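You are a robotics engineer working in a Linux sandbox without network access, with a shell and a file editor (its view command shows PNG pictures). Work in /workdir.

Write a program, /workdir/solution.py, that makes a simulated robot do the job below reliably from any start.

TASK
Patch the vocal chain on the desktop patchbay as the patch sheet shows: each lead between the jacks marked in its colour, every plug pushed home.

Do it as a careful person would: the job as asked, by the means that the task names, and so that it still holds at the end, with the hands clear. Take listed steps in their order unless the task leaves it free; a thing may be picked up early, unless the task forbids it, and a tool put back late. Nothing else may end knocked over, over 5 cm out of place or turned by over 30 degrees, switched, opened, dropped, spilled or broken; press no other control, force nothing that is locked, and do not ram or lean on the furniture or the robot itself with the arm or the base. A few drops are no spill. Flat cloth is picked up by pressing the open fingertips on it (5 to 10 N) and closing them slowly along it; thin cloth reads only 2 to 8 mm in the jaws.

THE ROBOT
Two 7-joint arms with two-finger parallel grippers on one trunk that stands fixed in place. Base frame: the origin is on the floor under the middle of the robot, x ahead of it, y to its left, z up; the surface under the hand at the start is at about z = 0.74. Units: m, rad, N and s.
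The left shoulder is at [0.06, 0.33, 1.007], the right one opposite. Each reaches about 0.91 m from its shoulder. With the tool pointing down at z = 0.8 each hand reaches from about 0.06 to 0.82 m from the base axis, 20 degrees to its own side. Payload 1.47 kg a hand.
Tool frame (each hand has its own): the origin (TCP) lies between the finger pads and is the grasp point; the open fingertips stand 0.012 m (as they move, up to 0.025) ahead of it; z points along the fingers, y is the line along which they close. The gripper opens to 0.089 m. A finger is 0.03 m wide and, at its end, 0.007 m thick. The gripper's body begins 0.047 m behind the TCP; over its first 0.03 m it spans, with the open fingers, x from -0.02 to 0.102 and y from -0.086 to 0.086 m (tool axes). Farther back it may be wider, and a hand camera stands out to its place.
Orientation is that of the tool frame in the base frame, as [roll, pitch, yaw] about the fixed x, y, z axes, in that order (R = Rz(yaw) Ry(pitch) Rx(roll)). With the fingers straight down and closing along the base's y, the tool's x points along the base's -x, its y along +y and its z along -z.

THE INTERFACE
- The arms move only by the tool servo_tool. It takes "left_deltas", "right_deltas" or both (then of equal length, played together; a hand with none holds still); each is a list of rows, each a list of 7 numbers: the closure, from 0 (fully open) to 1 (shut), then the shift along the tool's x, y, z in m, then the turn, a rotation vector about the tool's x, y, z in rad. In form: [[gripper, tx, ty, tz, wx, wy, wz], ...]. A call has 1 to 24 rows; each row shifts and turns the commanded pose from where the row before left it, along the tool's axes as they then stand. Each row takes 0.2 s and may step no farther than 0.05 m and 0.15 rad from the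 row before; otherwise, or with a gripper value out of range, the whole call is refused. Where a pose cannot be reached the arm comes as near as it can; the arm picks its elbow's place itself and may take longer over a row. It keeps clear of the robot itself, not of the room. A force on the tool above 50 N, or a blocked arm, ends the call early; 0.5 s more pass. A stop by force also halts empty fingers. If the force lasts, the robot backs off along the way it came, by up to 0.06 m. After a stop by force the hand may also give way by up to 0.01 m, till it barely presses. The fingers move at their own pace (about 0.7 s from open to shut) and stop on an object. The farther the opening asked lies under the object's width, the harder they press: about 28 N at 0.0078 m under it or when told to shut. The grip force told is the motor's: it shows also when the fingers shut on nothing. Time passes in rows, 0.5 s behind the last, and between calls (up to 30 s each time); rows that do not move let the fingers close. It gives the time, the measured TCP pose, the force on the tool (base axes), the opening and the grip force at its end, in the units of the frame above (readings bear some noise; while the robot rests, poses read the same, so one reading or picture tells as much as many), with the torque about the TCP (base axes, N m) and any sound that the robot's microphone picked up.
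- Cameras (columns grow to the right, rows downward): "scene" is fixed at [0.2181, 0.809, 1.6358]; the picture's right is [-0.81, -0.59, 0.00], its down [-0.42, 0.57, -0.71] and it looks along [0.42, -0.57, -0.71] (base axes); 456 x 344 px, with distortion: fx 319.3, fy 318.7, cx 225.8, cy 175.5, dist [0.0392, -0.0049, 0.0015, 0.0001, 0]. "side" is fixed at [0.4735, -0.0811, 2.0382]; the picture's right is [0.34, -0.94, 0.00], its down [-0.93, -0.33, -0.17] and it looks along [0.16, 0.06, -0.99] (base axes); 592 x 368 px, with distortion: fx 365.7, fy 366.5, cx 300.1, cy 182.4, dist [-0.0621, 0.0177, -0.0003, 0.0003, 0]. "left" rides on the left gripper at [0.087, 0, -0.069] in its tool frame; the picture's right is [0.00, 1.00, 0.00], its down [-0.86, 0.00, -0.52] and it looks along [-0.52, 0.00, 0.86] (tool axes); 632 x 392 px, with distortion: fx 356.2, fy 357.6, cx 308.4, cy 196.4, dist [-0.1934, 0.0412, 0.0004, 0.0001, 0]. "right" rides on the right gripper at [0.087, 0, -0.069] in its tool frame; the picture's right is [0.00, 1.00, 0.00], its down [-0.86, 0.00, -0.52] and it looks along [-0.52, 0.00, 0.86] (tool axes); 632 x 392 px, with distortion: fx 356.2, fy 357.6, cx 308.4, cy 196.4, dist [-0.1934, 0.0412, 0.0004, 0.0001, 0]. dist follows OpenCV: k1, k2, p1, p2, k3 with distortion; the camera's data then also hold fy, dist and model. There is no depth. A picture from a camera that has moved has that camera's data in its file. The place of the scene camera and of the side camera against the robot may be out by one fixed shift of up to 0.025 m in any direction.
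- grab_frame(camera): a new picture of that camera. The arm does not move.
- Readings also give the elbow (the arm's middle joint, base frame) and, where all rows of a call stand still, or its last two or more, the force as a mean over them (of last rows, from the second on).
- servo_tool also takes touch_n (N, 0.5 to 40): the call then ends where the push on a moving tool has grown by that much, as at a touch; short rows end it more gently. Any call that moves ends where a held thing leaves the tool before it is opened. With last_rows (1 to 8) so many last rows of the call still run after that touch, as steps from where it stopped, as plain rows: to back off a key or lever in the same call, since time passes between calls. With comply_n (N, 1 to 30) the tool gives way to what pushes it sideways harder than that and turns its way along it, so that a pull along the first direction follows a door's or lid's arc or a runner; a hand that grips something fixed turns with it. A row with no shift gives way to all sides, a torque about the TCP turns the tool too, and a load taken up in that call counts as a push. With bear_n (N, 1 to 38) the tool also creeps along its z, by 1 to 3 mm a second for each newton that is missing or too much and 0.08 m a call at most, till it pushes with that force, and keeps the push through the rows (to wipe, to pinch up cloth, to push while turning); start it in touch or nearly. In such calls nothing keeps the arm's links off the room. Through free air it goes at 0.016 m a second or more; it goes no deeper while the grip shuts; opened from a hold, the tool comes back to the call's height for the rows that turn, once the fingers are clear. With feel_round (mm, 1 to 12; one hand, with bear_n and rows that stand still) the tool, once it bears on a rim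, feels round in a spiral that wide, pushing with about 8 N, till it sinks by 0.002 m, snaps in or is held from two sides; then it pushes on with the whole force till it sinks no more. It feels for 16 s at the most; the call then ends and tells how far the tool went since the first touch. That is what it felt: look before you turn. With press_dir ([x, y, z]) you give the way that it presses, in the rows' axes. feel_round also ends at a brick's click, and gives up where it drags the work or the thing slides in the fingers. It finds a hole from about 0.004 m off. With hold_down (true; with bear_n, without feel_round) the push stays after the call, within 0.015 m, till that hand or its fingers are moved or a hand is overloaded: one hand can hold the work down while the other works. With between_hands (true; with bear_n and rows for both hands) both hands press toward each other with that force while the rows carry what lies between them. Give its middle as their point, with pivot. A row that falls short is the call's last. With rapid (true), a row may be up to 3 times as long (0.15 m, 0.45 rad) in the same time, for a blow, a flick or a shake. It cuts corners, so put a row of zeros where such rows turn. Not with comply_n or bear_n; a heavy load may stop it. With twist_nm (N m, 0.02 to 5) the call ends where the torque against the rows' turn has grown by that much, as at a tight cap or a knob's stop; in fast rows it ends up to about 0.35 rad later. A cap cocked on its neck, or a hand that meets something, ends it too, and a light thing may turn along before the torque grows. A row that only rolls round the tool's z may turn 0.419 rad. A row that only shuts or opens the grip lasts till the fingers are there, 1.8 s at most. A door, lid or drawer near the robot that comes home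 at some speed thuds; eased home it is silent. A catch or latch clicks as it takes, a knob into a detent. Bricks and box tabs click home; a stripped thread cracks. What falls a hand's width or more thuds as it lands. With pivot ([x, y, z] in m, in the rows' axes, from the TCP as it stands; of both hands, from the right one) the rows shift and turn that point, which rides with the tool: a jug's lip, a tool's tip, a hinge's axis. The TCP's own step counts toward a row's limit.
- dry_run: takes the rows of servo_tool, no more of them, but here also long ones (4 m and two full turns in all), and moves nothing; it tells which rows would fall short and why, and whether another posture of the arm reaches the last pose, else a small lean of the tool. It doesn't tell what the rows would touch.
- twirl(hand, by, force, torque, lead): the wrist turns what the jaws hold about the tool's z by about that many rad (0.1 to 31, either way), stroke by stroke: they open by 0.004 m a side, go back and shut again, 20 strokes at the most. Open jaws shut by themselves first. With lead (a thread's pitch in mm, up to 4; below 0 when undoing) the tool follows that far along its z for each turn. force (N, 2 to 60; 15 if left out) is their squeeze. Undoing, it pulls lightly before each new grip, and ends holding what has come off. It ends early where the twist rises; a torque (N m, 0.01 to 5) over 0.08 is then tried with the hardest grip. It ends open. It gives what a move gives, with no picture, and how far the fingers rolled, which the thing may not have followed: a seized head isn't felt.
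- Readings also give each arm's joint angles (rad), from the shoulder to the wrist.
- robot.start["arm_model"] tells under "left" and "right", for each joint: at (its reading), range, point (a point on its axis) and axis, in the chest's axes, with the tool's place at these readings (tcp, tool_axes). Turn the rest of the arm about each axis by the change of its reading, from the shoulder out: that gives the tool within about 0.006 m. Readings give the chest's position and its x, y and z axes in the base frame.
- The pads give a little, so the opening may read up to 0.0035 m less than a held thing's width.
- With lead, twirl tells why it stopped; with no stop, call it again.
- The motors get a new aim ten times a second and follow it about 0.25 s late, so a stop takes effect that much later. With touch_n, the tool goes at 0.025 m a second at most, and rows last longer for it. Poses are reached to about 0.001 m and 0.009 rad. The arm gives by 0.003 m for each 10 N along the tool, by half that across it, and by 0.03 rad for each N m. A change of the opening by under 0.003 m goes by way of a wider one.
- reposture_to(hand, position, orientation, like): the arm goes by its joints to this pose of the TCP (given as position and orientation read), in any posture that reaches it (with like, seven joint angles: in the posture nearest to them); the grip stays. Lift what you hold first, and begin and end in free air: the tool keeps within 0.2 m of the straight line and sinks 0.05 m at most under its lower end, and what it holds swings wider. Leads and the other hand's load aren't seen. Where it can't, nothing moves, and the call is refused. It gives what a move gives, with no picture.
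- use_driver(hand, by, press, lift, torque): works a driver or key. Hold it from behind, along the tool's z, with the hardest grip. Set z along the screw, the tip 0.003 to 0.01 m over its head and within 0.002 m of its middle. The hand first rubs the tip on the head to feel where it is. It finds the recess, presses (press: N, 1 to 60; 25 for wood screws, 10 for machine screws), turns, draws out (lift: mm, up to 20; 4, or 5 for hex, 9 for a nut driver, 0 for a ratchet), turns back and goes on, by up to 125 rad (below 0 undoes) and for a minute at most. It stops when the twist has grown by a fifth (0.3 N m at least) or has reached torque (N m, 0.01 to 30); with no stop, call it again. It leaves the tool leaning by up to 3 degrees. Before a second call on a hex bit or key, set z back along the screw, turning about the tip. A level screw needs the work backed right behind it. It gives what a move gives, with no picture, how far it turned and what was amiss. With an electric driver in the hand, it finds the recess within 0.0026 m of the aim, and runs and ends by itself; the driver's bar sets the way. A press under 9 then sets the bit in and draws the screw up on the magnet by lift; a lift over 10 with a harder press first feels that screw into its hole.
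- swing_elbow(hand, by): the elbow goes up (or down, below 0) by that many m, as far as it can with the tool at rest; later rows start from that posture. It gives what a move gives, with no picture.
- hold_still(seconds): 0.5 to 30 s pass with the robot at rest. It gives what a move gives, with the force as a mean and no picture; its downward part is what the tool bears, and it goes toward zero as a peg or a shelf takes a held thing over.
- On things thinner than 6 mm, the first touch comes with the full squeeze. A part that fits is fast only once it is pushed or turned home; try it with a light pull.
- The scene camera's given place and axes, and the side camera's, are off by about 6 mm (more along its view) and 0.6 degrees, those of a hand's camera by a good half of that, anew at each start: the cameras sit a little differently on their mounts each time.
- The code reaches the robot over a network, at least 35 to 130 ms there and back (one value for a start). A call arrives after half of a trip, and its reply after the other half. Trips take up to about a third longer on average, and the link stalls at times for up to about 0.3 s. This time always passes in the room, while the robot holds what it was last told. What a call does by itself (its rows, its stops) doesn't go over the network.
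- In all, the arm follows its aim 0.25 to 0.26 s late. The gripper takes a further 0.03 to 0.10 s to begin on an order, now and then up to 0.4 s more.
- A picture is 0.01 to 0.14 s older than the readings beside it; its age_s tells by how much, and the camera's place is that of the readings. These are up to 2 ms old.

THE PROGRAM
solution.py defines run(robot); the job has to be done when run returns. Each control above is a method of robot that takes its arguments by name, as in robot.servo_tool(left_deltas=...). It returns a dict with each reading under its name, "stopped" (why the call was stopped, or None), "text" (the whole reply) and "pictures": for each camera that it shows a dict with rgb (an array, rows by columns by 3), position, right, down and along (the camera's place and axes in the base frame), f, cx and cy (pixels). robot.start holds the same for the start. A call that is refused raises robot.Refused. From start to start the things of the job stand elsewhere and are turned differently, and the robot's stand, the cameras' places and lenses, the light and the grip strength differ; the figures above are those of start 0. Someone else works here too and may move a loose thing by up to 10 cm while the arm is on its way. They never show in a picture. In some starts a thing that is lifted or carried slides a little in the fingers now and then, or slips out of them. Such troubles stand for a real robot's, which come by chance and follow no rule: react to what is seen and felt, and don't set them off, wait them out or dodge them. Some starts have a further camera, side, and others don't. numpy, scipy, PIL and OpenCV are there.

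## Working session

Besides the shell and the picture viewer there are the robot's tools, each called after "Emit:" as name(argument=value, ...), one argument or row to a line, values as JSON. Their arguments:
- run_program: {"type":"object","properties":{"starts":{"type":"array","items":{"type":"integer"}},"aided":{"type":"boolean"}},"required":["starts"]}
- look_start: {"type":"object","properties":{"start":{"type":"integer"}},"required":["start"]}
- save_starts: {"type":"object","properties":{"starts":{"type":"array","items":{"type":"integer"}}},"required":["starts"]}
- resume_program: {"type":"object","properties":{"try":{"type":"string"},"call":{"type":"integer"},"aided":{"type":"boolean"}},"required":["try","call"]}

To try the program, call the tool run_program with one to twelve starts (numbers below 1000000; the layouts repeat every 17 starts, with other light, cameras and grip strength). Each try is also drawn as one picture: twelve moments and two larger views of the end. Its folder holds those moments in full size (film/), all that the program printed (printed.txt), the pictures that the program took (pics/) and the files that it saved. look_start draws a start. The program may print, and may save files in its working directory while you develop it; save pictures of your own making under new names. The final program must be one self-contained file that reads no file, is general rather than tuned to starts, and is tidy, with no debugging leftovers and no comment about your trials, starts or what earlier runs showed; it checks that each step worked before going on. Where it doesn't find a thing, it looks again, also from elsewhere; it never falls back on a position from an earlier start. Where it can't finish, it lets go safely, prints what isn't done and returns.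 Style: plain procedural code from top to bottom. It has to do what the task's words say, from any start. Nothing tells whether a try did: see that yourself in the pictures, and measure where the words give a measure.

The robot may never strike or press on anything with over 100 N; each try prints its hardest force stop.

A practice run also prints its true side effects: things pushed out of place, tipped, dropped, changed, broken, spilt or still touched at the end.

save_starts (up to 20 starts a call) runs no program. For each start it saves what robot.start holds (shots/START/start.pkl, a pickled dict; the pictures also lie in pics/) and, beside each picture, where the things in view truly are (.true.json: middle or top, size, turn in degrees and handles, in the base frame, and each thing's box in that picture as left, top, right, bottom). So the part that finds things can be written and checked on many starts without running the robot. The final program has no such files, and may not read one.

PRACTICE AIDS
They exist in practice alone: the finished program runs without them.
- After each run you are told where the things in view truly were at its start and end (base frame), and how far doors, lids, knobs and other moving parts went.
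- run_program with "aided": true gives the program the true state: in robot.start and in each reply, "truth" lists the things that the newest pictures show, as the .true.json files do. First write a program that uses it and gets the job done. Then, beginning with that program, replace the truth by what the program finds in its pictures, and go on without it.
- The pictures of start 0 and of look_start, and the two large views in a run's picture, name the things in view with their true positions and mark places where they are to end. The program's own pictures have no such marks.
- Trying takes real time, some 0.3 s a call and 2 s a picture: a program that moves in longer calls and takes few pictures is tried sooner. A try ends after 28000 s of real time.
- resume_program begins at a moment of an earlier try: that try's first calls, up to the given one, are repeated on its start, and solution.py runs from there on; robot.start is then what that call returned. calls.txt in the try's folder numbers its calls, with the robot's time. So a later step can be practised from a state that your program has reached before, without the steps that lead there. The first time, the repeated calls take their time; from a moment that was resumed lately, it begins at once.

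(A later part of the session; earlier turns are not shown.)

View /workdir/tmp/m_side_0.png

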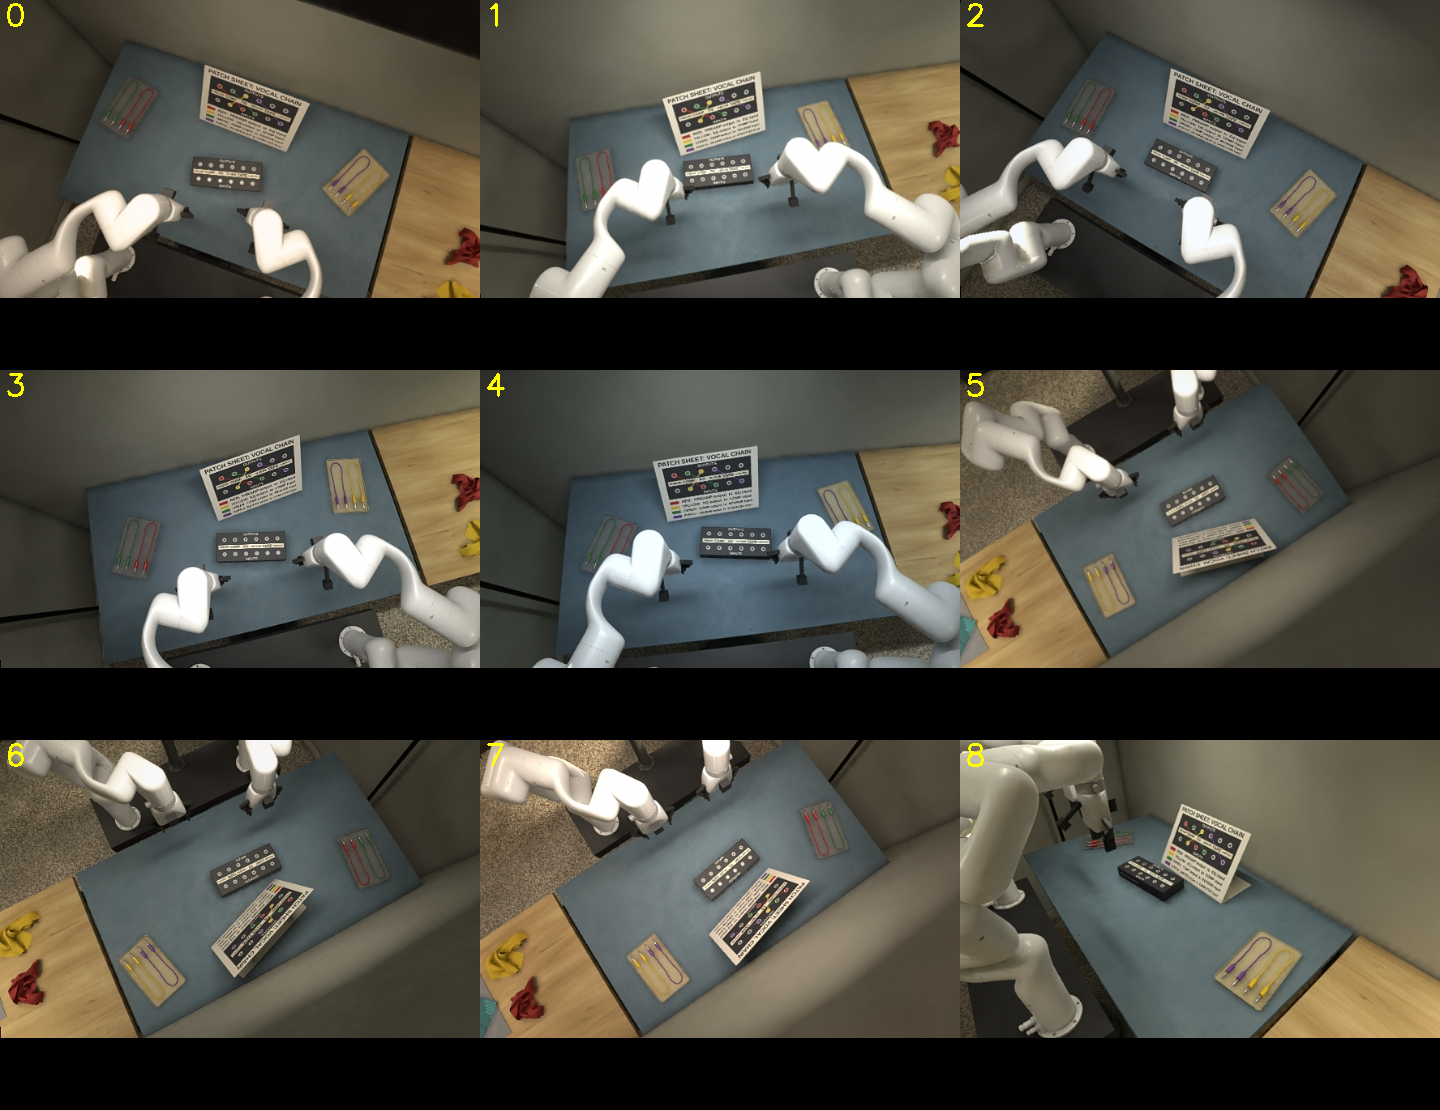

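View /workdir/tmp/m_scene_0.png

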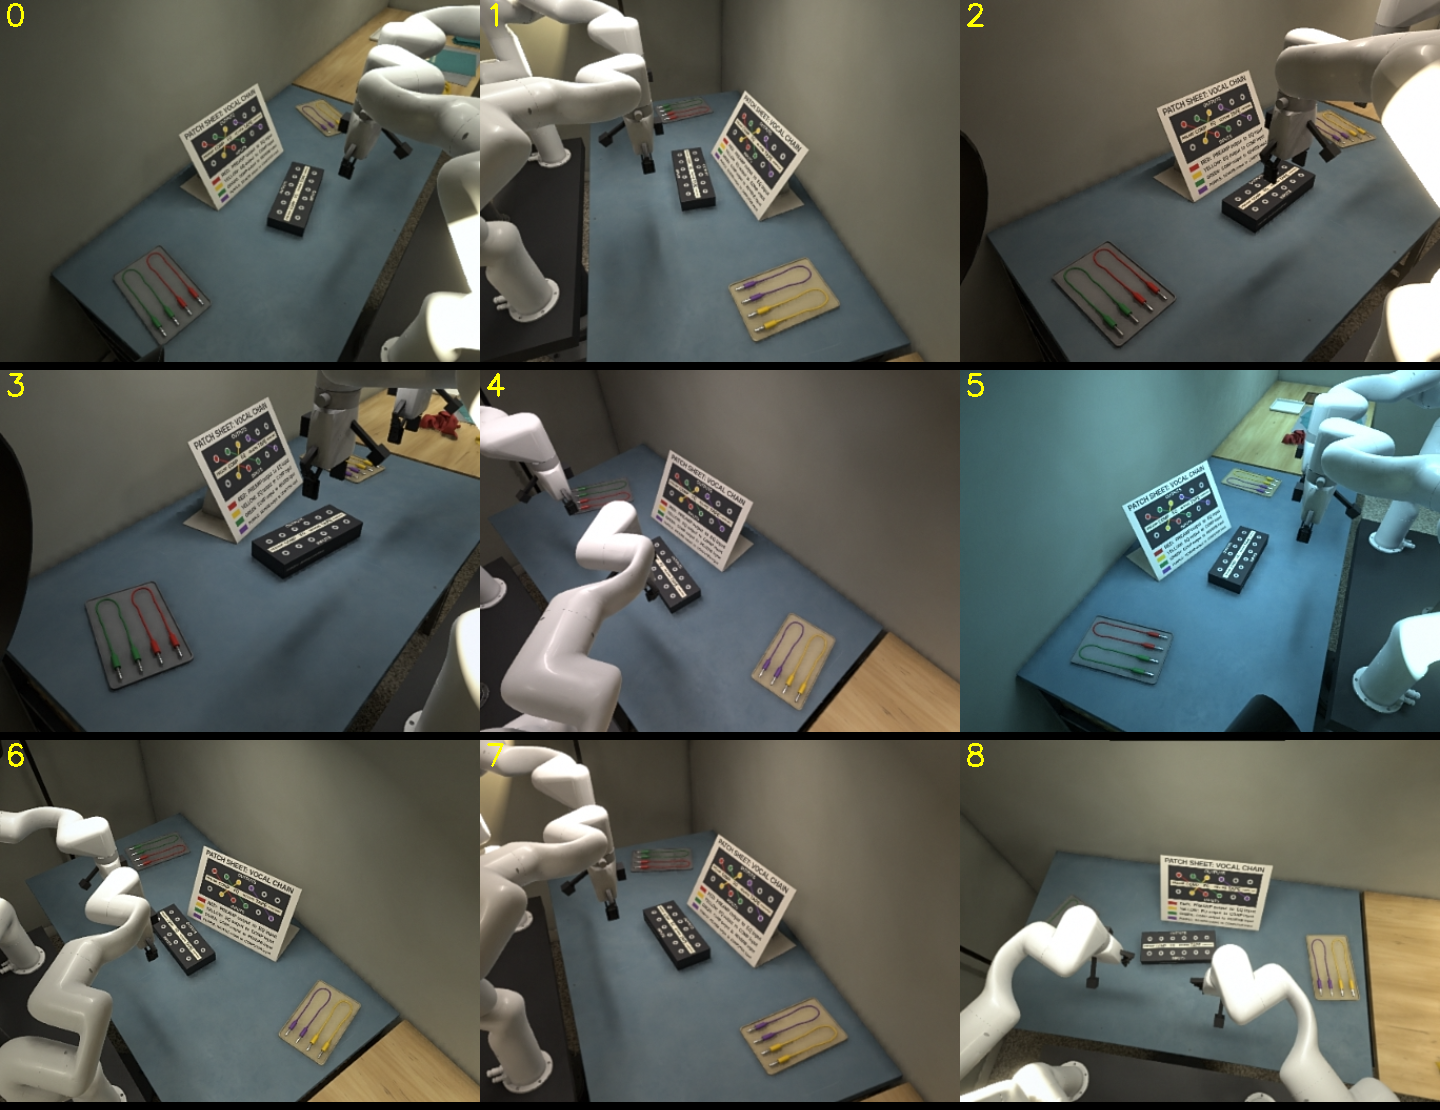

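View /workdir/tmp/m_right_0.png

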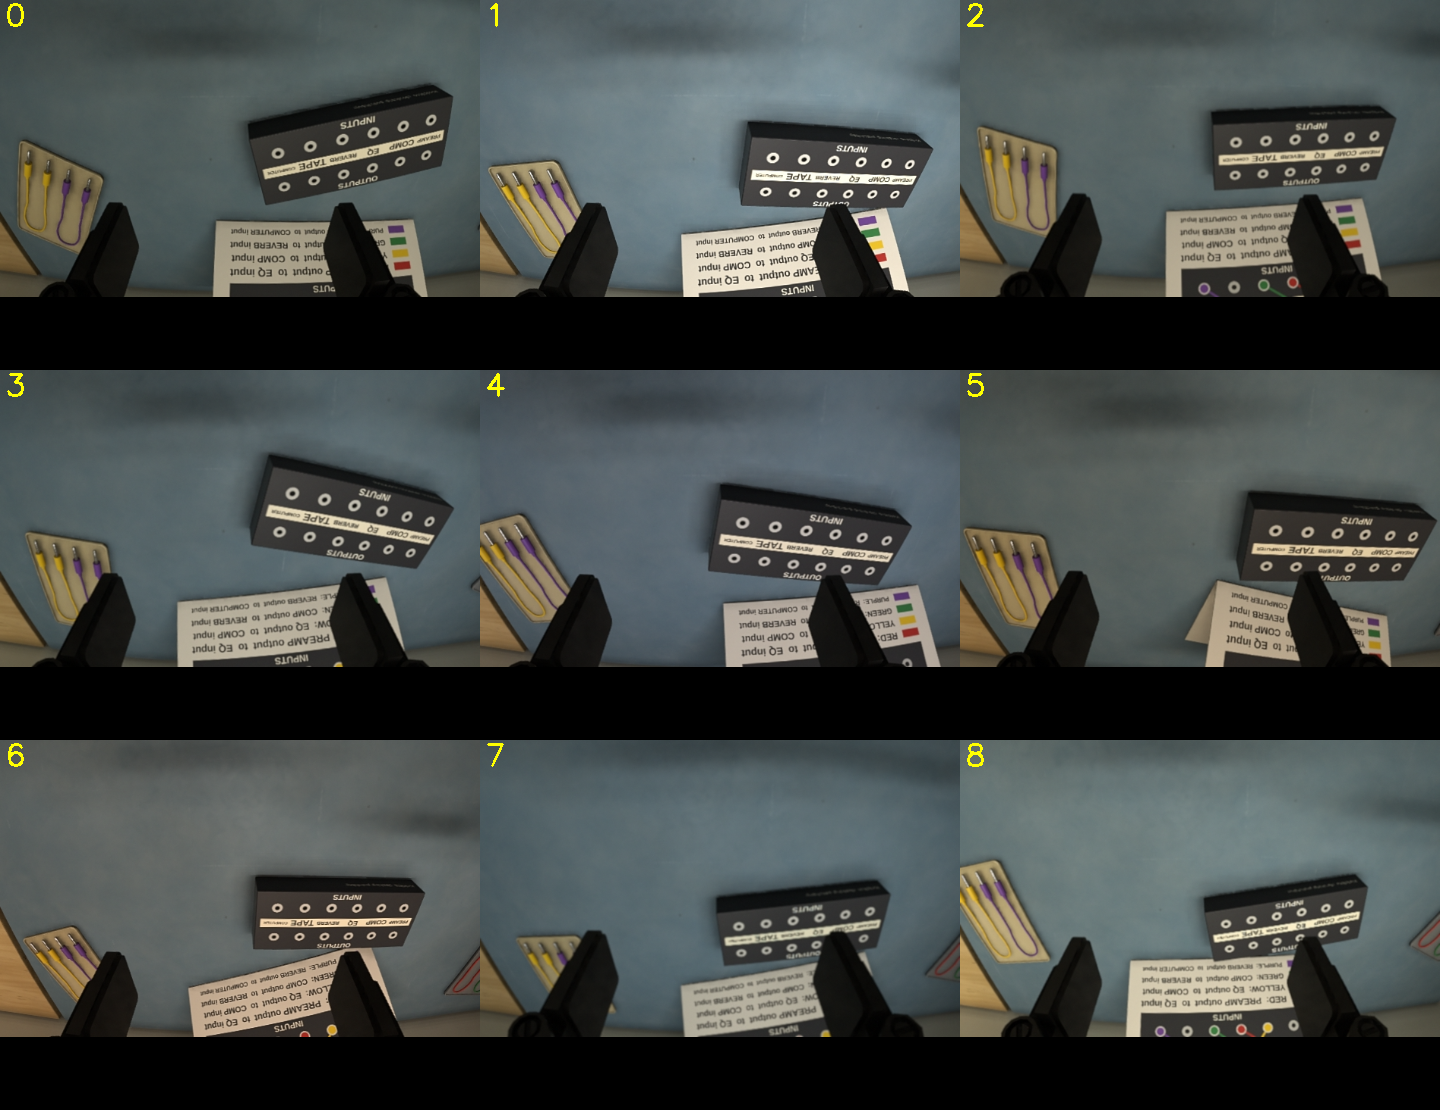

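View /workdir/tmp/m_side_1.png

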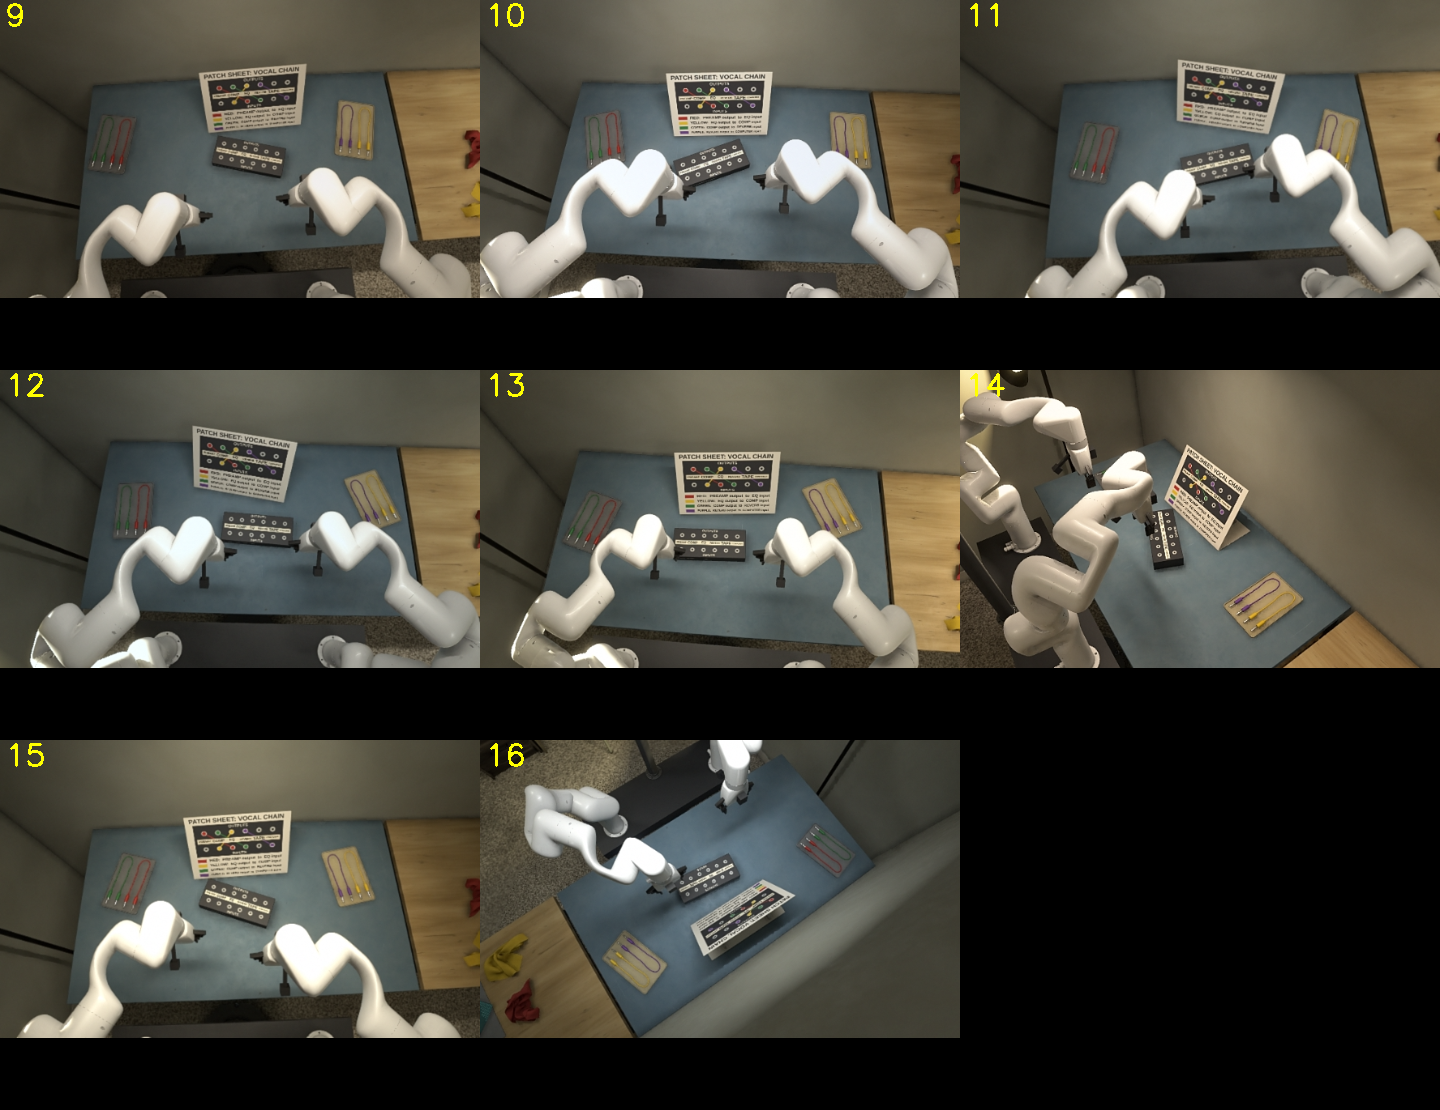

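```bash
cd /workdir; python3 -c "
import pickle,cv2,numpy as np
d=pickle.load(open('shots/3/start.pkl','rb'))
im=d['pictures']['scene']['rgb'][:,:,::-1]
a=cv2.resize(im[20:170,170:310],None,fx=5,fy=5,interpolation=cv2.INTER_CUBIC)
b=cv2.resize(im[180:330,60:200],None,fx=5,fy=5,interpolation=cv2.INTER_CUBIC)
cv2.imwrite('tmp/z.png',np.hstack([a,b]))
"
```

```text
(no output)
```

View /workdir/tmp/z.png

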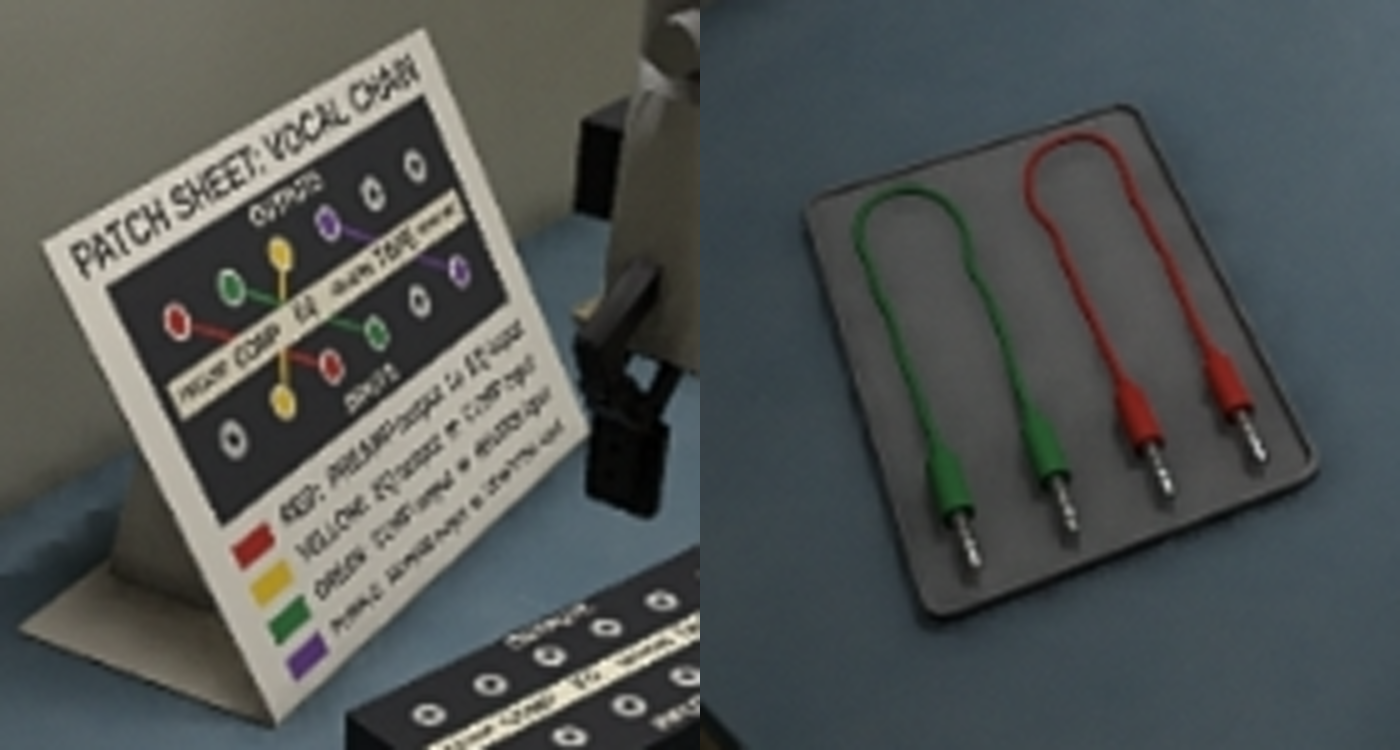

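```bash
cd /workdir; pip list 2>/dev/null | head -40; free -g; df -h /workdir; mkdir -p dev; cat > dev/base.py <<'E'
import numpy as np, cv2, pickle, json
from scipy.spatial.transform import Rotation as Rot
S = {}
def unit(v):
    v=np.asarray(v,float); return v/np.linalg.norm(v)
def note(r):
    S['r']=r
    return r
def pose(h):
    r=S['r']
    return np.array(r[h+'_position'],float), Rot.from_euler('xyz',r[h+'_orientation']).as_matrix()
def frame(z,x):
    z=unit(z); x=np.asarray(x,float); x=unit(x-z*(x@z)); return np.column_stack([x,np.cross(z,x),z])
def rows_to(p0,R0,p1,R1,g,step=0.04,turn=0.13,n=1):
    w=Rot.from_matrix(R0.T@R1).as_rotvec(); d=np.asarray(p1)-p0
    n=max(n,int(np.ceil(max(np.linalg.norm(d)/step,np.linalg.norm(w)/turn))))
    return [[g,*((R0@Rot.from_rotvec(w*i/n).as_matrix()).T@d/n),*(w/n)] for i in range(n)]
def play(robot,h,rows,**kw):
    for i in range(0,len(rows),24):
        r=note(robot.servo_tool(**{h+'_deltas':[[float(v) for v in x] for x in rows[i:i+24]]},**kw))
        if r['stopped']:
            print('STOP',r['stopped']); break
    return r
def move(robot,h,p,R=None,g=None,step=0.04,turn=0.13,**kw):
    p0,R0=pose(h)
    if R is None: R=R0
    if g is None: g=S.get(h+'g',0.0)
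    S[h+'g']=g
    r=play(robot,h,rows_to(p0,R0,p,R,g,step,turn),**kw)
    p1,R1=pose(h)
    print(h,'t',r['t'],'at',p1,'err',np.round((p1-p)*1000,1),'rot',round(np.linalg.norm(Rot.from_matrix(R1.T@R).as_rotvec()),3),'F',r[h+'_ft_force'],'w',r[h+'_grip_width'],'q',r[h+'_joint angles'])
    return r
def grip(robot,h,g):
    S[h+'g']=g
    r=play(robot,h,[[g,0,0,0,0,0,0]])
    print(h,'grip',g,r[h+'_grip_width'],r[h+'_gripper_force'],r[h+'_ft_force'])
    return r
def snap(robot,c,name=None):
    r=robot.grab_frame(camera=c)
    S['last']=r
    return r['pictures'][c]
def lookat(cam,target,up):
    """tool pose whose camera stands at cam and looks at target; tool x leans to `up`"""
    a=unit(np.asarray(target)-cam); F=frame(a,up)
    R=F@Rot.from_rotvec([0,np.arctan2(0.5166,0.8562),0]).as_matrix()
    return np.asarray(cam)-R@np.array([0.087,0,-0.069]),R
E
cat > dev/exp1.py <<'E'
def run(robot):
    note(robot.start)
    print(robot.start.keys())
    T=robot.start['truth']
    print(T)
    things=T['things'] if isinstance(T,dict) else T
    pl=sorted([t for t in things if t['name']=='red patch plug'],key=lambda t:t['centre'][1])[0]
    c=np.array(pl['centre']); a=np.radians(pl['yaw']-90); tip=np.array([np.cos(a),np.sin(a),0])
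    R=frame([0,0,-1],tip)
    r=move(robot,'left',c+[0,0,0.2],R)
    print(r['text']); print(r['pictures'].keys())
    snap(robot,'left')
    move(robot,'left',c+[0,0,0.08]-0.02*tip,R,g=0.6)
    snap(robot,'left'); print(S['last'].keys(), S['last']['text'])
    p,R2=lookat(c+[0,0,0.16],c,tip)
    move(robot,'left',p,R2,g=0)
    snap(robot,'left')
    g=c-0.009*tip
    move(robot,'left',g+[0,0,0.06],R,g=0.6)
    r=move(robot,'left',g+[0,0,0.0],R,g=0.6,touch_n=3)
    print(r['text'])
    p,_=pose('left')
    move(robot,'left',p+[0,0,0.004],R)
    grip(robot,'left',1)
    snap(robot,'left')
    move(robot,'left',g+[0,0,0.12],R)
    snap(robot,'left'); snap(robot,'scene'); print(S['last']['truth'])
    move(robot,'left',g+[-0.05,0,0.3],R)
    snap(robot,'scene')
    move(robot,'left',[0.45,0.3,1.22],R)
    snap(robot,'scene'); print(S['last']['truth'])
    p,R2=lookat(np.array([0.42,-0.1,1.1]),[0.45,0.3,1.05],[0,0,-1])
    move(robot,'right',p,R2)
    snap(robot,'right'); print(S['last']['truth'])
    move(robot,'left',[0.45,0.2,1.1],R)
    snap(robot,'right'); snap(robot,'scene')
    move(robot,'left',[0.40,0.15,0.95],R)
    snap(robot,'right'); snap(robot,'scene')
E
cat dev/base.py dev/exp1.py > solution.py
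```

```text
               total        used        free      shared  buff/cache   available
Mem:               3           0           3           0           0           3
Swap:              0           0           0
Filesystem      Size  Used Avail Use% Mounted on
/dev/vda        252G  1.4G   80G   2% /
```

Emit:
run_program(
  starts=[3],
  aided=true,
)

```text
start 3: the program ran to its end; ended at 25 s after 26 calls; force stops 0; side effects: none; picture: runs/002_start3/film.png
truly, at the start (base frame, m): green patch lead middle [0.713, 0.526, 0.747]; green patch plug middle [0.608, 0.593, 0.751], turned -113.0 degrees; green patch plug middle [0.592, 0.556, 0.751], turned -114.0 degrees; red patch lead middle [0.68, 0.45, 0.747]; red patch plug middle [0.575, 0.518, 0.751], turned -113.0 degrees; red patch plug middle [0.559, 0.48, 0.751], turned -114.0 degrees; purple patch lead middle [0.777, -0.477, 0.747]; purple patch plug middle [0.659, -0.438, 0.751], turned -99.0 degrees; purple patch plug middle [0.652, -0.478, 0.751], turned -99.0 degrees; yellow patch lead middle [0.764, -0.558, 0.747]; yellow patch plug middle [0.646, -0.519, 0.751], turned -99.0 degrees; yellow patch plug middle [0.64, -0.559, 0.751], turned -99.0 degrees; desktop patchbay middle [0.546, 0.002, 0.767], turned -101.0 degrees
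truly, at the end (base frame, m): green patch lead middle [0.713, 0.525, 0.747]; green patch plug middle [0.608, 0.593, 0.751], turned -113.0 degrees; green patch plug middle [0.592, 0.555, 0.751], turned -113.0 degrees; red patch lead middle [0.68, 0.449, 0.747]; red patch plug middle [0.575, 0.517, 0.751], turned -113.0 degrees; red patch plug middle [0.559, 0.479, 0.751], turned -114.0 degrees; purple patch lead middle [0.777, -0.477, 0.747]; purple patch plug middle [0.659, -0.438, 0.751], turned -99.0 degrees; purple patch plug middle [0.652, -0.478, 0.751], turned -99.0 degrees; yellow patch lead middle [0.764, -0.558, 0.747]; yellow patch plug middle [0.646, -0.519, 0.751], turned -99.0 degrees; yellow patch plug middle [0.64, -0.559, 0.751], turned -99.0 degrees; desktop patchbay middle [0.546, 0.002, 0.767], turned -101.0 degrees
8 -5.  -0.3] rot 0.042 F [0.3, 0.0, 0.1] w 0.0887 q [2.793, -2.016, -0.572, 2.138, -1.576, 1.744, -3.058]
[{'name': 'green patch lead', 'centre': [0.713, 0.525, 0.747], 'corners': [[0.623, 0.542, 0.751], [0.778, 0.483, 0.746], [0.791, 0.507, 0.746], [0.639, 0.579, 0.751]], 'top_z': 0.751}, {'name': 'green patch plug', 'centre': [0.608, 0.593, 0.751], 'size': [0.014, 0.014, 0.072], 'yaw': -113.0, 'tilt': 90, 'foot_top_z': [0.744, 0.758]}, {'name': 'green patch plug', 'centre': [0.592, 0.555, 0.751], 'size': [0.014, 0.014, 0.072], 'yaw': -113.0, 'tilt': 90, 'foot_top_z': [0.744, 0.758]}, {'name': 'red patch lead', 'centre': [0.68, 0.449, 0.747], 'corners': [[0.59, 0.465, 0.751], [0.748, 0.405, 0.746], [0.757, 0.431, 0.746], [0.606, 0.504, 0.751]], 'top_z': 0.751}, {'name': 'red patch plug', 'centre': [0.575, 0.517, 0.751], 'size': [0.014, 0.014, 0.072], 'yaw': -113.0, 'tilt': 90, 'foot_top_z': [0.744, 0.758]}, {'name': 'red patch plug',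 'centre': [0.559, 0.479, 0.751], 'size': [0.014, 0.014, 0.072], 'yaw': -114.0, 'tilt': 90, 'foot_top_z': [0.744, 0.758]}, {'name': 'purple patch lead', 'centre': [0.777, -0.477, 0.747], 'corners': [[0.686, -0.483, 0.751], [0.847, -0.504, 0.746], [0.85, -0.474, 0.746], [0.692, -0.443, 0.751]], 'top_z': 0.751}, {'name': 'purple patch plug', 'centre': [0.659, -0.438, 0.751], 'size': [0.014, 0.014, 0.072], 'yaw': -99.0, 'tilt': 90, 'foot_top_z': [0.744, 0.758]}, {'name': 'purple patch plug', 'centre': [0.652, -0.478, 0.751], 'size': [0.014, 0.014, 0.072], 'yaw': -99.0, 'tilt': 90, 'foot_top_z': [0.744, 0.758]}, {'name': 'yellow patch lead', 'centre': [0.764, -0.558, 0.747], 'corners': [[0.673, -0.564, 0.751], [0.834, -0.585, 0.746], [0.837, -0.555, 0.746], [0.68, -0.524, 0.751]], 'top_z': 0.751}, {'name': 'yellow patch plug', 'centre': [0.646, -0.519, 0.751], 'size': [0.014, 0.014, 0.072], 'yaw': -99.0, 'tilt': 90, 'foot_top_z': [0.744, 0.758]}, {'name': 'yellow patch plug', 'centre': [0.64, -0.559, 0.751], 'size': [0.014, 0.014, 0.072], 'yaw': -99.0, 'tilt': 90, 'foot_top_z': [0.744, 0.758]}, {'name': 'desktop patchbay', 'centre': [0.546, 0.002, 0.767], 'size': [0.3, 0.125, 0.054], 'yaw': -101.0, 'tilt': 0, 'foot_top_z': [0.74, 0.794]}]
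left t 23.4 at [0.4501 0.2002 1.0993] err [ 0.1  0.2 -0.7] rot 0.007 F [0.5, 0.7, 0.3] w 0.0 q [2.101, -1.011, -0.988, 1.817, -0.85, 1.902, -2.487]
left t 25.1 at [0.3992 0.149  0.9498] err [-0.8 -1.  -0.2] rot 0.005 F [-0.6, -0.5, 0.4] w 0.0 q [2.075, -1.155, -1.148, 2.271, -0.986, 1.6, -2.253]
```

```bash
cd /workdir; ls runs/002_start3 runs/002_start3/*; cut -c1-330 runs/002_start3/printed.txt; cat runs/002_start3/calls.txt | cut -c1-200 | head -8
```

```text
runs/002_start3/calls.txt
runs/002_start3/film.png
runs/002_start3/printed.txt
runs/002_start3/solution.py

runs/002_start3:
calls.txt
film
film.png
pics
printed.txt
solution.py

runs/002_start3/film:
00_0s.png
01_5s.png
02_11s.png
03_11s.png
04_13s.png
05_16s.png
06_18s.png
07_23s.png
08_24s.png
09_24s.png
10_25s.png
11_25s.png

runs/002_start3/pics:
000_left.json
000_left.png
000_right.json
000_right.png
000_scene.json
000_scene.png
000_side.json
000_side.png
002_left.json
002_left.png
005_left.json
005_left.png
007_left.json
007_left.png
013_left.json
013_left.png
015_left.json
015_left.png
016_scene.json
016_scene.png
018_scene.json
018_scene.png
020_scene.json
020_scene.png
022_right.json
022_right.png
025_right.json
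025_right.png
026_scene.json
026_scene.png
028_right.json
028_right.png
029_scene.json
029_scene.png
dict_keys(['stopped', 'text', 't', 'left_position', 'left_orientation', 'left_ft_force', 'left_wrist_torque', 'left_grip_width', 'left_gripper_force', 'left_joint angles', 'left_elbow', 'right_position', 'right_orientation', 'right_ft_force', 'right_wrist_torque', 'right_grip_width', 'right_gripper_force', 'right_joint angles', 
[{'name': 'green patch lead', 'centre': [0.713, 0.526, 0.747], 'corners': [[0.623, 0.542, 0.751], [0.778, 0.483, 0.746], [0.791, 0.507, 0.746], [0.639, 0.58, 0.751]], 'top_z': 0.751}, {'name': 'green patch plug', 'centre': [0.608, 0.593, 0.751], 'size': [0.014, 0.014, 0.072], 'yaw': -113.0, 'tilt': 90, 'foot_top_z': [0.744, 0.75
left t 3.2 at [0.5587 0.4793 0.9539] err [-0.3 -0.7  2.9] rot 0.002 F [0.6, 0.0, -0.3] w 0.0888 q [1.838, -1.475, -1.15, 1.744, -1.391, 1.967, -3.063]
t: 3.2
left_position: [0.5587, 0.4793, 0.9539]
left_orientation: [-3.141, -0.002, 2.723]
left_ft_force: [0.6, 0.0, -0.3]
left_wrist_torque: [0.0, 0.03, 0.01]
left_grip_width: 0.0888
left_gripper_force: 0.0
left_joint angles: [1.838, -1.475, -1.15, 1.744, -1.391, 1.967, -3.063]
left_elbow: [0.1863, 0.5991, 1.0562]
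right_position: [0.4256, -0.1816, 1.0446]
right_orientation: [3.141, 0.002, 3.142]
right_ft_force: [0.7, -0.7, 0.4]
right_wrist_torque: [0.02, 0.0, 0.01]
right_grip_width: 0.0887
right_gripper_force: 0.0
right_joint angles: [1.454, -0.49, -0.864, 2.096, -0.374, 1.391, -2.419]
right_elbow: [0.0851, -0.4391, 1.2836]
left joints allow a turn about the tool's z of: [0.0, -6.283]
chest position: [0.0001, 0.0, 1.007]
chest axes: [[1.0, 0.0, 0.0], [0.0, 1.0, 0.0], [0.0, 0.0, 1.0]]
dict_keys([])
left t 5.4 at [0.5782 0.4721 0.8299] err [ 0.9  0.2 -1.1] rot 0.003 F [0.0, 0.2, 0.1] w 0.0355 q [1.82, -1.651, -1.34, 1.834, -1.588, 1.81, -3.058]
dict_keys(['stopped', 'text', 'taken', 'truth', 'pictures']) taken
left t 6.6 at [0.5832 0.4698 0.8207] err [-11.3   5.6  13.7] rot 0.33 F [-0.6, -0.2, 0.0] w 0.0889 q [2.011, -1.574, -1.388, 1.62, -1.552, 1.965, -3.058]
left t 7.8 at [0.5677 0.4768 0.8103] err [ 0.5  0.5 -0.7] rot 0.005 F [0.5, -0.8, 0.0] w 0.0355 q [1.766, -1.642, -1.398, 1.885, -1.59, 1.754, -3.06]
STOP stopped in row 2 (left hand): the force on the tool changed by as much as was asked; the commanded pose now lies on the row's line, as far along as the tool got
left t 10.3 at [0.5672 0.4759 0.7735] err [-0.  -0.4 22.5] rot 0.003 F [0.5, 0.4, 1.8] w 0.0355 q [1.747, -1.587, -1.529, 1.897, -1.574, 1.614, -3.058]
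t: 10.3
left_position: [0.5672, 0.4759, 0.7735]
left_orientation: [3.14, 0.002, 2.723]
left_ft_force: [0.5, 0.4, 1.8]
left_wrist_torque: [0.01, -0.01, -0.01]
left_grip_width: 0.0355
left_gripper_force: 0.0
left_joint angles: [1.747, -1.587, -1.529, 1.897, -1.574, 1.614, -3.058]
left_elbow: [0.1623, 0.609, 1.0033]
right_position: [0.4256, -0.1818, 1.0446]
right_orientation: [3.141, 0.002, 3.142]
right_ft_force: [0.5, -0.4, -0.1]
right_wrist_torque: [-0.02, -0.01, 0.03]
right_grip_width: 0.0887
right_gripper_force: 0.1
right_joint angles: [1.454, -0.49, -0.864, 2.096, -0.374, 1.391, -2.421]
right_elbow: [0.0892, -0.4429, 1.2822]
left joints allow a turn about the tool's z of: [0.0, -6.109]
chest position: [0.0001, 0.0, 1.007]
chest axes: [[1.0, 0.0, 0.0], [0.0, 1.0, 0.0], [0.0, 0.0, 1.0]]
stopped in row 2 (left hand): the force on the tool changed by as much as was asked; the commanded pose now lies on the row's line, as far along as the tool got
left t 11.1 at [0.5672 0.4757 0.7767] err [ 0.  -0.2 -0.8] rot 0.007 F [0.1, 0.1, 0.0] w 0.0355 q [1.752, -1.602, -1.51, 1.89, -1.574, 1.639, -3.061]
left grip 1 0.0 18.9 [-0.9, 0.5, 6.7]
STOP stopped in row 3 (left hand): the held thing left the tool; the commanded pose is now the measured one
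left t 13.3 at [0.5689 0.4759 0.8133] err [  1.7  -0.4 -57.7] rot 0.01 F [0.2, 0.1, 3.6] w 0.0 q [1.754, -1.553, -1.454, 1.883, -1.52, 1.667, -3.061]
[{'name': 'green patch lead', 'centre': [0.713, 0.525, 0.747], 'corners': [[0.623, 0.542, 0.751], [0.778, 0.483, 0.746], [0.791, 0.507, 0.746], [0.639, 0.579, 0.751]], 'top_z': 0.751}, {'name': 'green patch plug', 'centre': [0.608, 0.593, 0.751], 'size': [0.014, 0.014, 0.072], 'yaw': -113.0, 'tilt': 90, 'foot_top_z': [0.744, 0.7
left t 15.4 at [0.5184 0.4762 1.0468] err [ 1.2 -0.1 -4.2] rot 0.006 F [-0.2, 0.0, 0.4] w 0.0 q [1.784, -1.297, -1.033, 1.689, -1.19, 2.049, -3.061]
left t 17.6 at [0.4498 0.2989 1.2206] err [-0.2 -1.1  0.6] rot 0.005 F [-0.7, 0.6, -0.1] w 0.0 q [2.051, -0.873, -0.881, 1.386, -0.824, 2.215, -2.747]
[{'name': 'green patch lead', 'centre': [0.713, 0.525, 0.747], 'corners': [[0.623, 0.542, 0.751], [0.778, 0.483, 0.746], [0.791, 0.507, 0.746], [0.639, 0.579, 0.751]], 'top_z': 0.751}, {'name': 'green patch plug', 'centre': [0.608, 0.593, 0.751], 'size': [0.014, 0.014, 0.072], 'yaw': -113.0, 'tilt': 90, 'foot_top_z': [0.744, 0.7
right t 21.9 at [0.4273 0.0027 1.1254] err [-0.8 -5.  -0.3] rot 0.042 F [0.3, 0.0, 0.1] w 0.0887 q [2.793, -2.016, -0.572, 2.138, -1.576, 1.744, -3.058]
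[{'name': 'green patch lead', 'centre': [0.713, 0.525, 0.747], 'corners': [[0.623, 0.542, 0.751], [0.778, 0.483, 0.746], [0.791, 0.507, 0.746], [0.639, 0.579, 0.751]], 'top_z': 0.751}, {'name': 'green patch plug', 'centre': [0.608, 0.593, 0.751], 'size': [0.014, 0.014, 0.072], 'yaw': -113.0, 'tilt': 90, 'foot_top_z': [0.744, 0.7
left t 23.4 at [0.4501 0.2002 1.0993] err [ 0.1  0.2 -0.7] rot 0.007 F [0.5, 0.7, 0.3] w 0.0 q [2.101, -1.011, -0.988, 1.817, -0.85, 1.902, -2.487]
left t 25.1 at [0.3992 0.149  0.9498] err [-0.8 -1.  -0.2] rot 0.005 F [-0.6, -0.5, 0.4] w 0.0 q [2.075, -1.155, -1.148, 2.271, -0.986, 1.6, -2.253]
1 3.2 s servo_tool
2 3.2 s grab_frame
3 5.4 s servo_tool
4 5.4 s grab_frame
5 6.6 s servo_tool
6 6.7 s grab_frame
7 7.8 s servo_tool
8 10.3 s servo_tool
```

View /workdir/runs/002_start3/film.png

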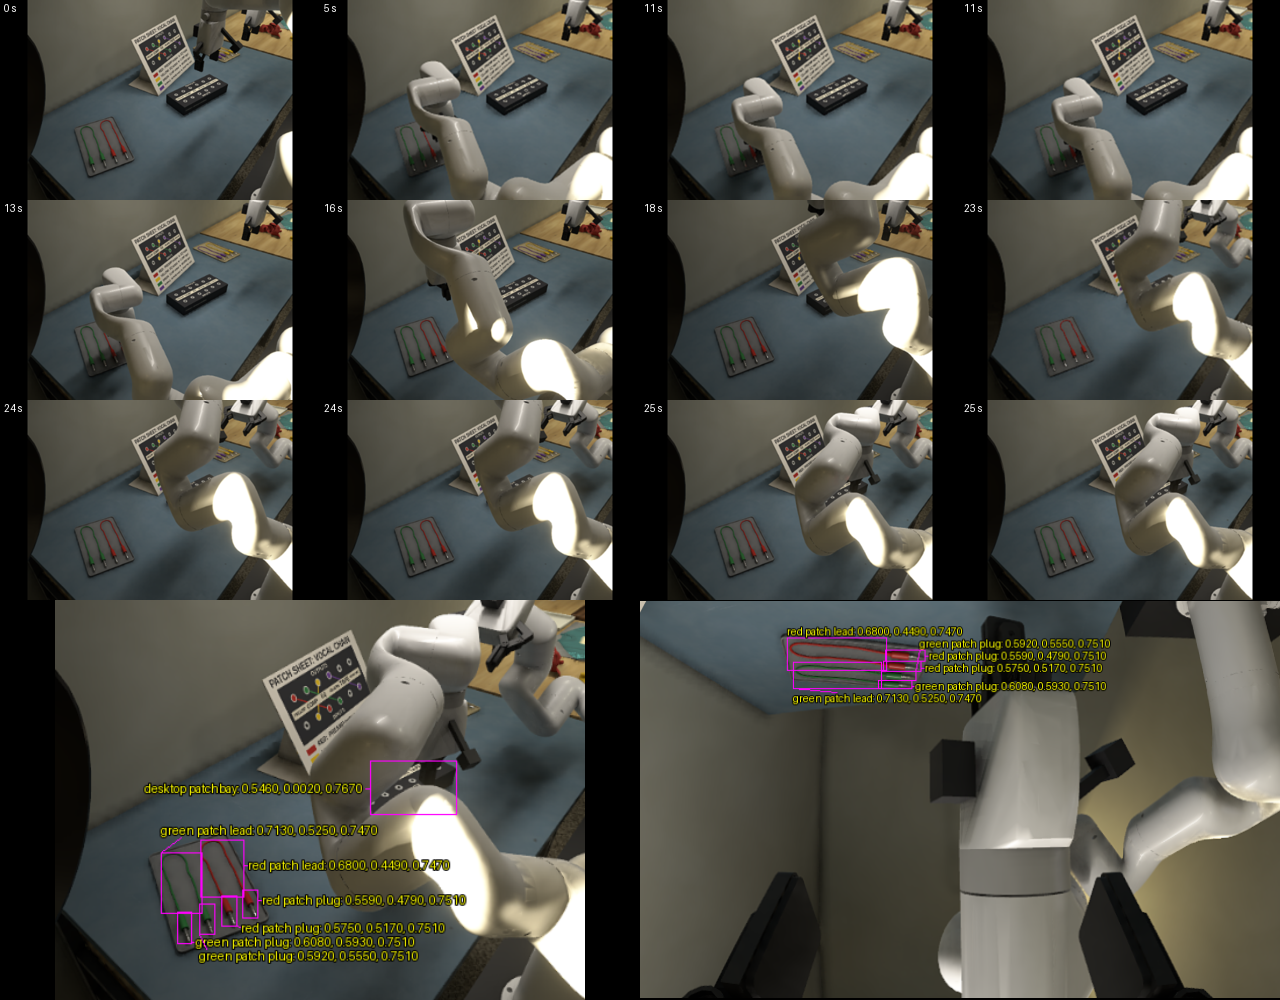

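```bash
cd /workdir; cat > tmp/grid.py <<'E'
import sys,cv2,numpy as np
out=sys.argv[1]; nc=int(sys.argv[2]); fs=sys.argv[3:]
ims=[]
for f in fs:
    im=cv2.imread(f)
    if im is None: continue
    c=np.zeros((392,632,3),np.uint8)
    s=min(392/im.shape[0],632/im.shape[1]); im=cv2.resize(im,None,fx=s,fy=s); c[:im.shape[0],:im.shape[1]]=im[:392,:632]
    if ('left' in f or 'right' in f): c=c[::-1,::-1].copy()
    c=(255*(c/255.)**0.75).astype(np.uint8)
    cv2.putText(c,'/'.join(f.split('/')[1:2]+f.split('/')[-1:])[:-4],(5,18),0,0.55,(0,255,255),1); ims.append(c)
while len(ims)%nc: ims.append(np.zeros_like(ims[0]))
cv2.imwrite(out,np.vstack([np.hstack(ims[i:i+nc]) for i in range(0,len(ims),nc)]))
E
P=runs/002_start3/pics; python3 tmp/grid.py tmp/g.png 2 $P/005_left.png $P/007_left.png $P/013_left.png $P/015_left.png $P/022_right.png $P/025_right.png
```

```text
(no output)
```

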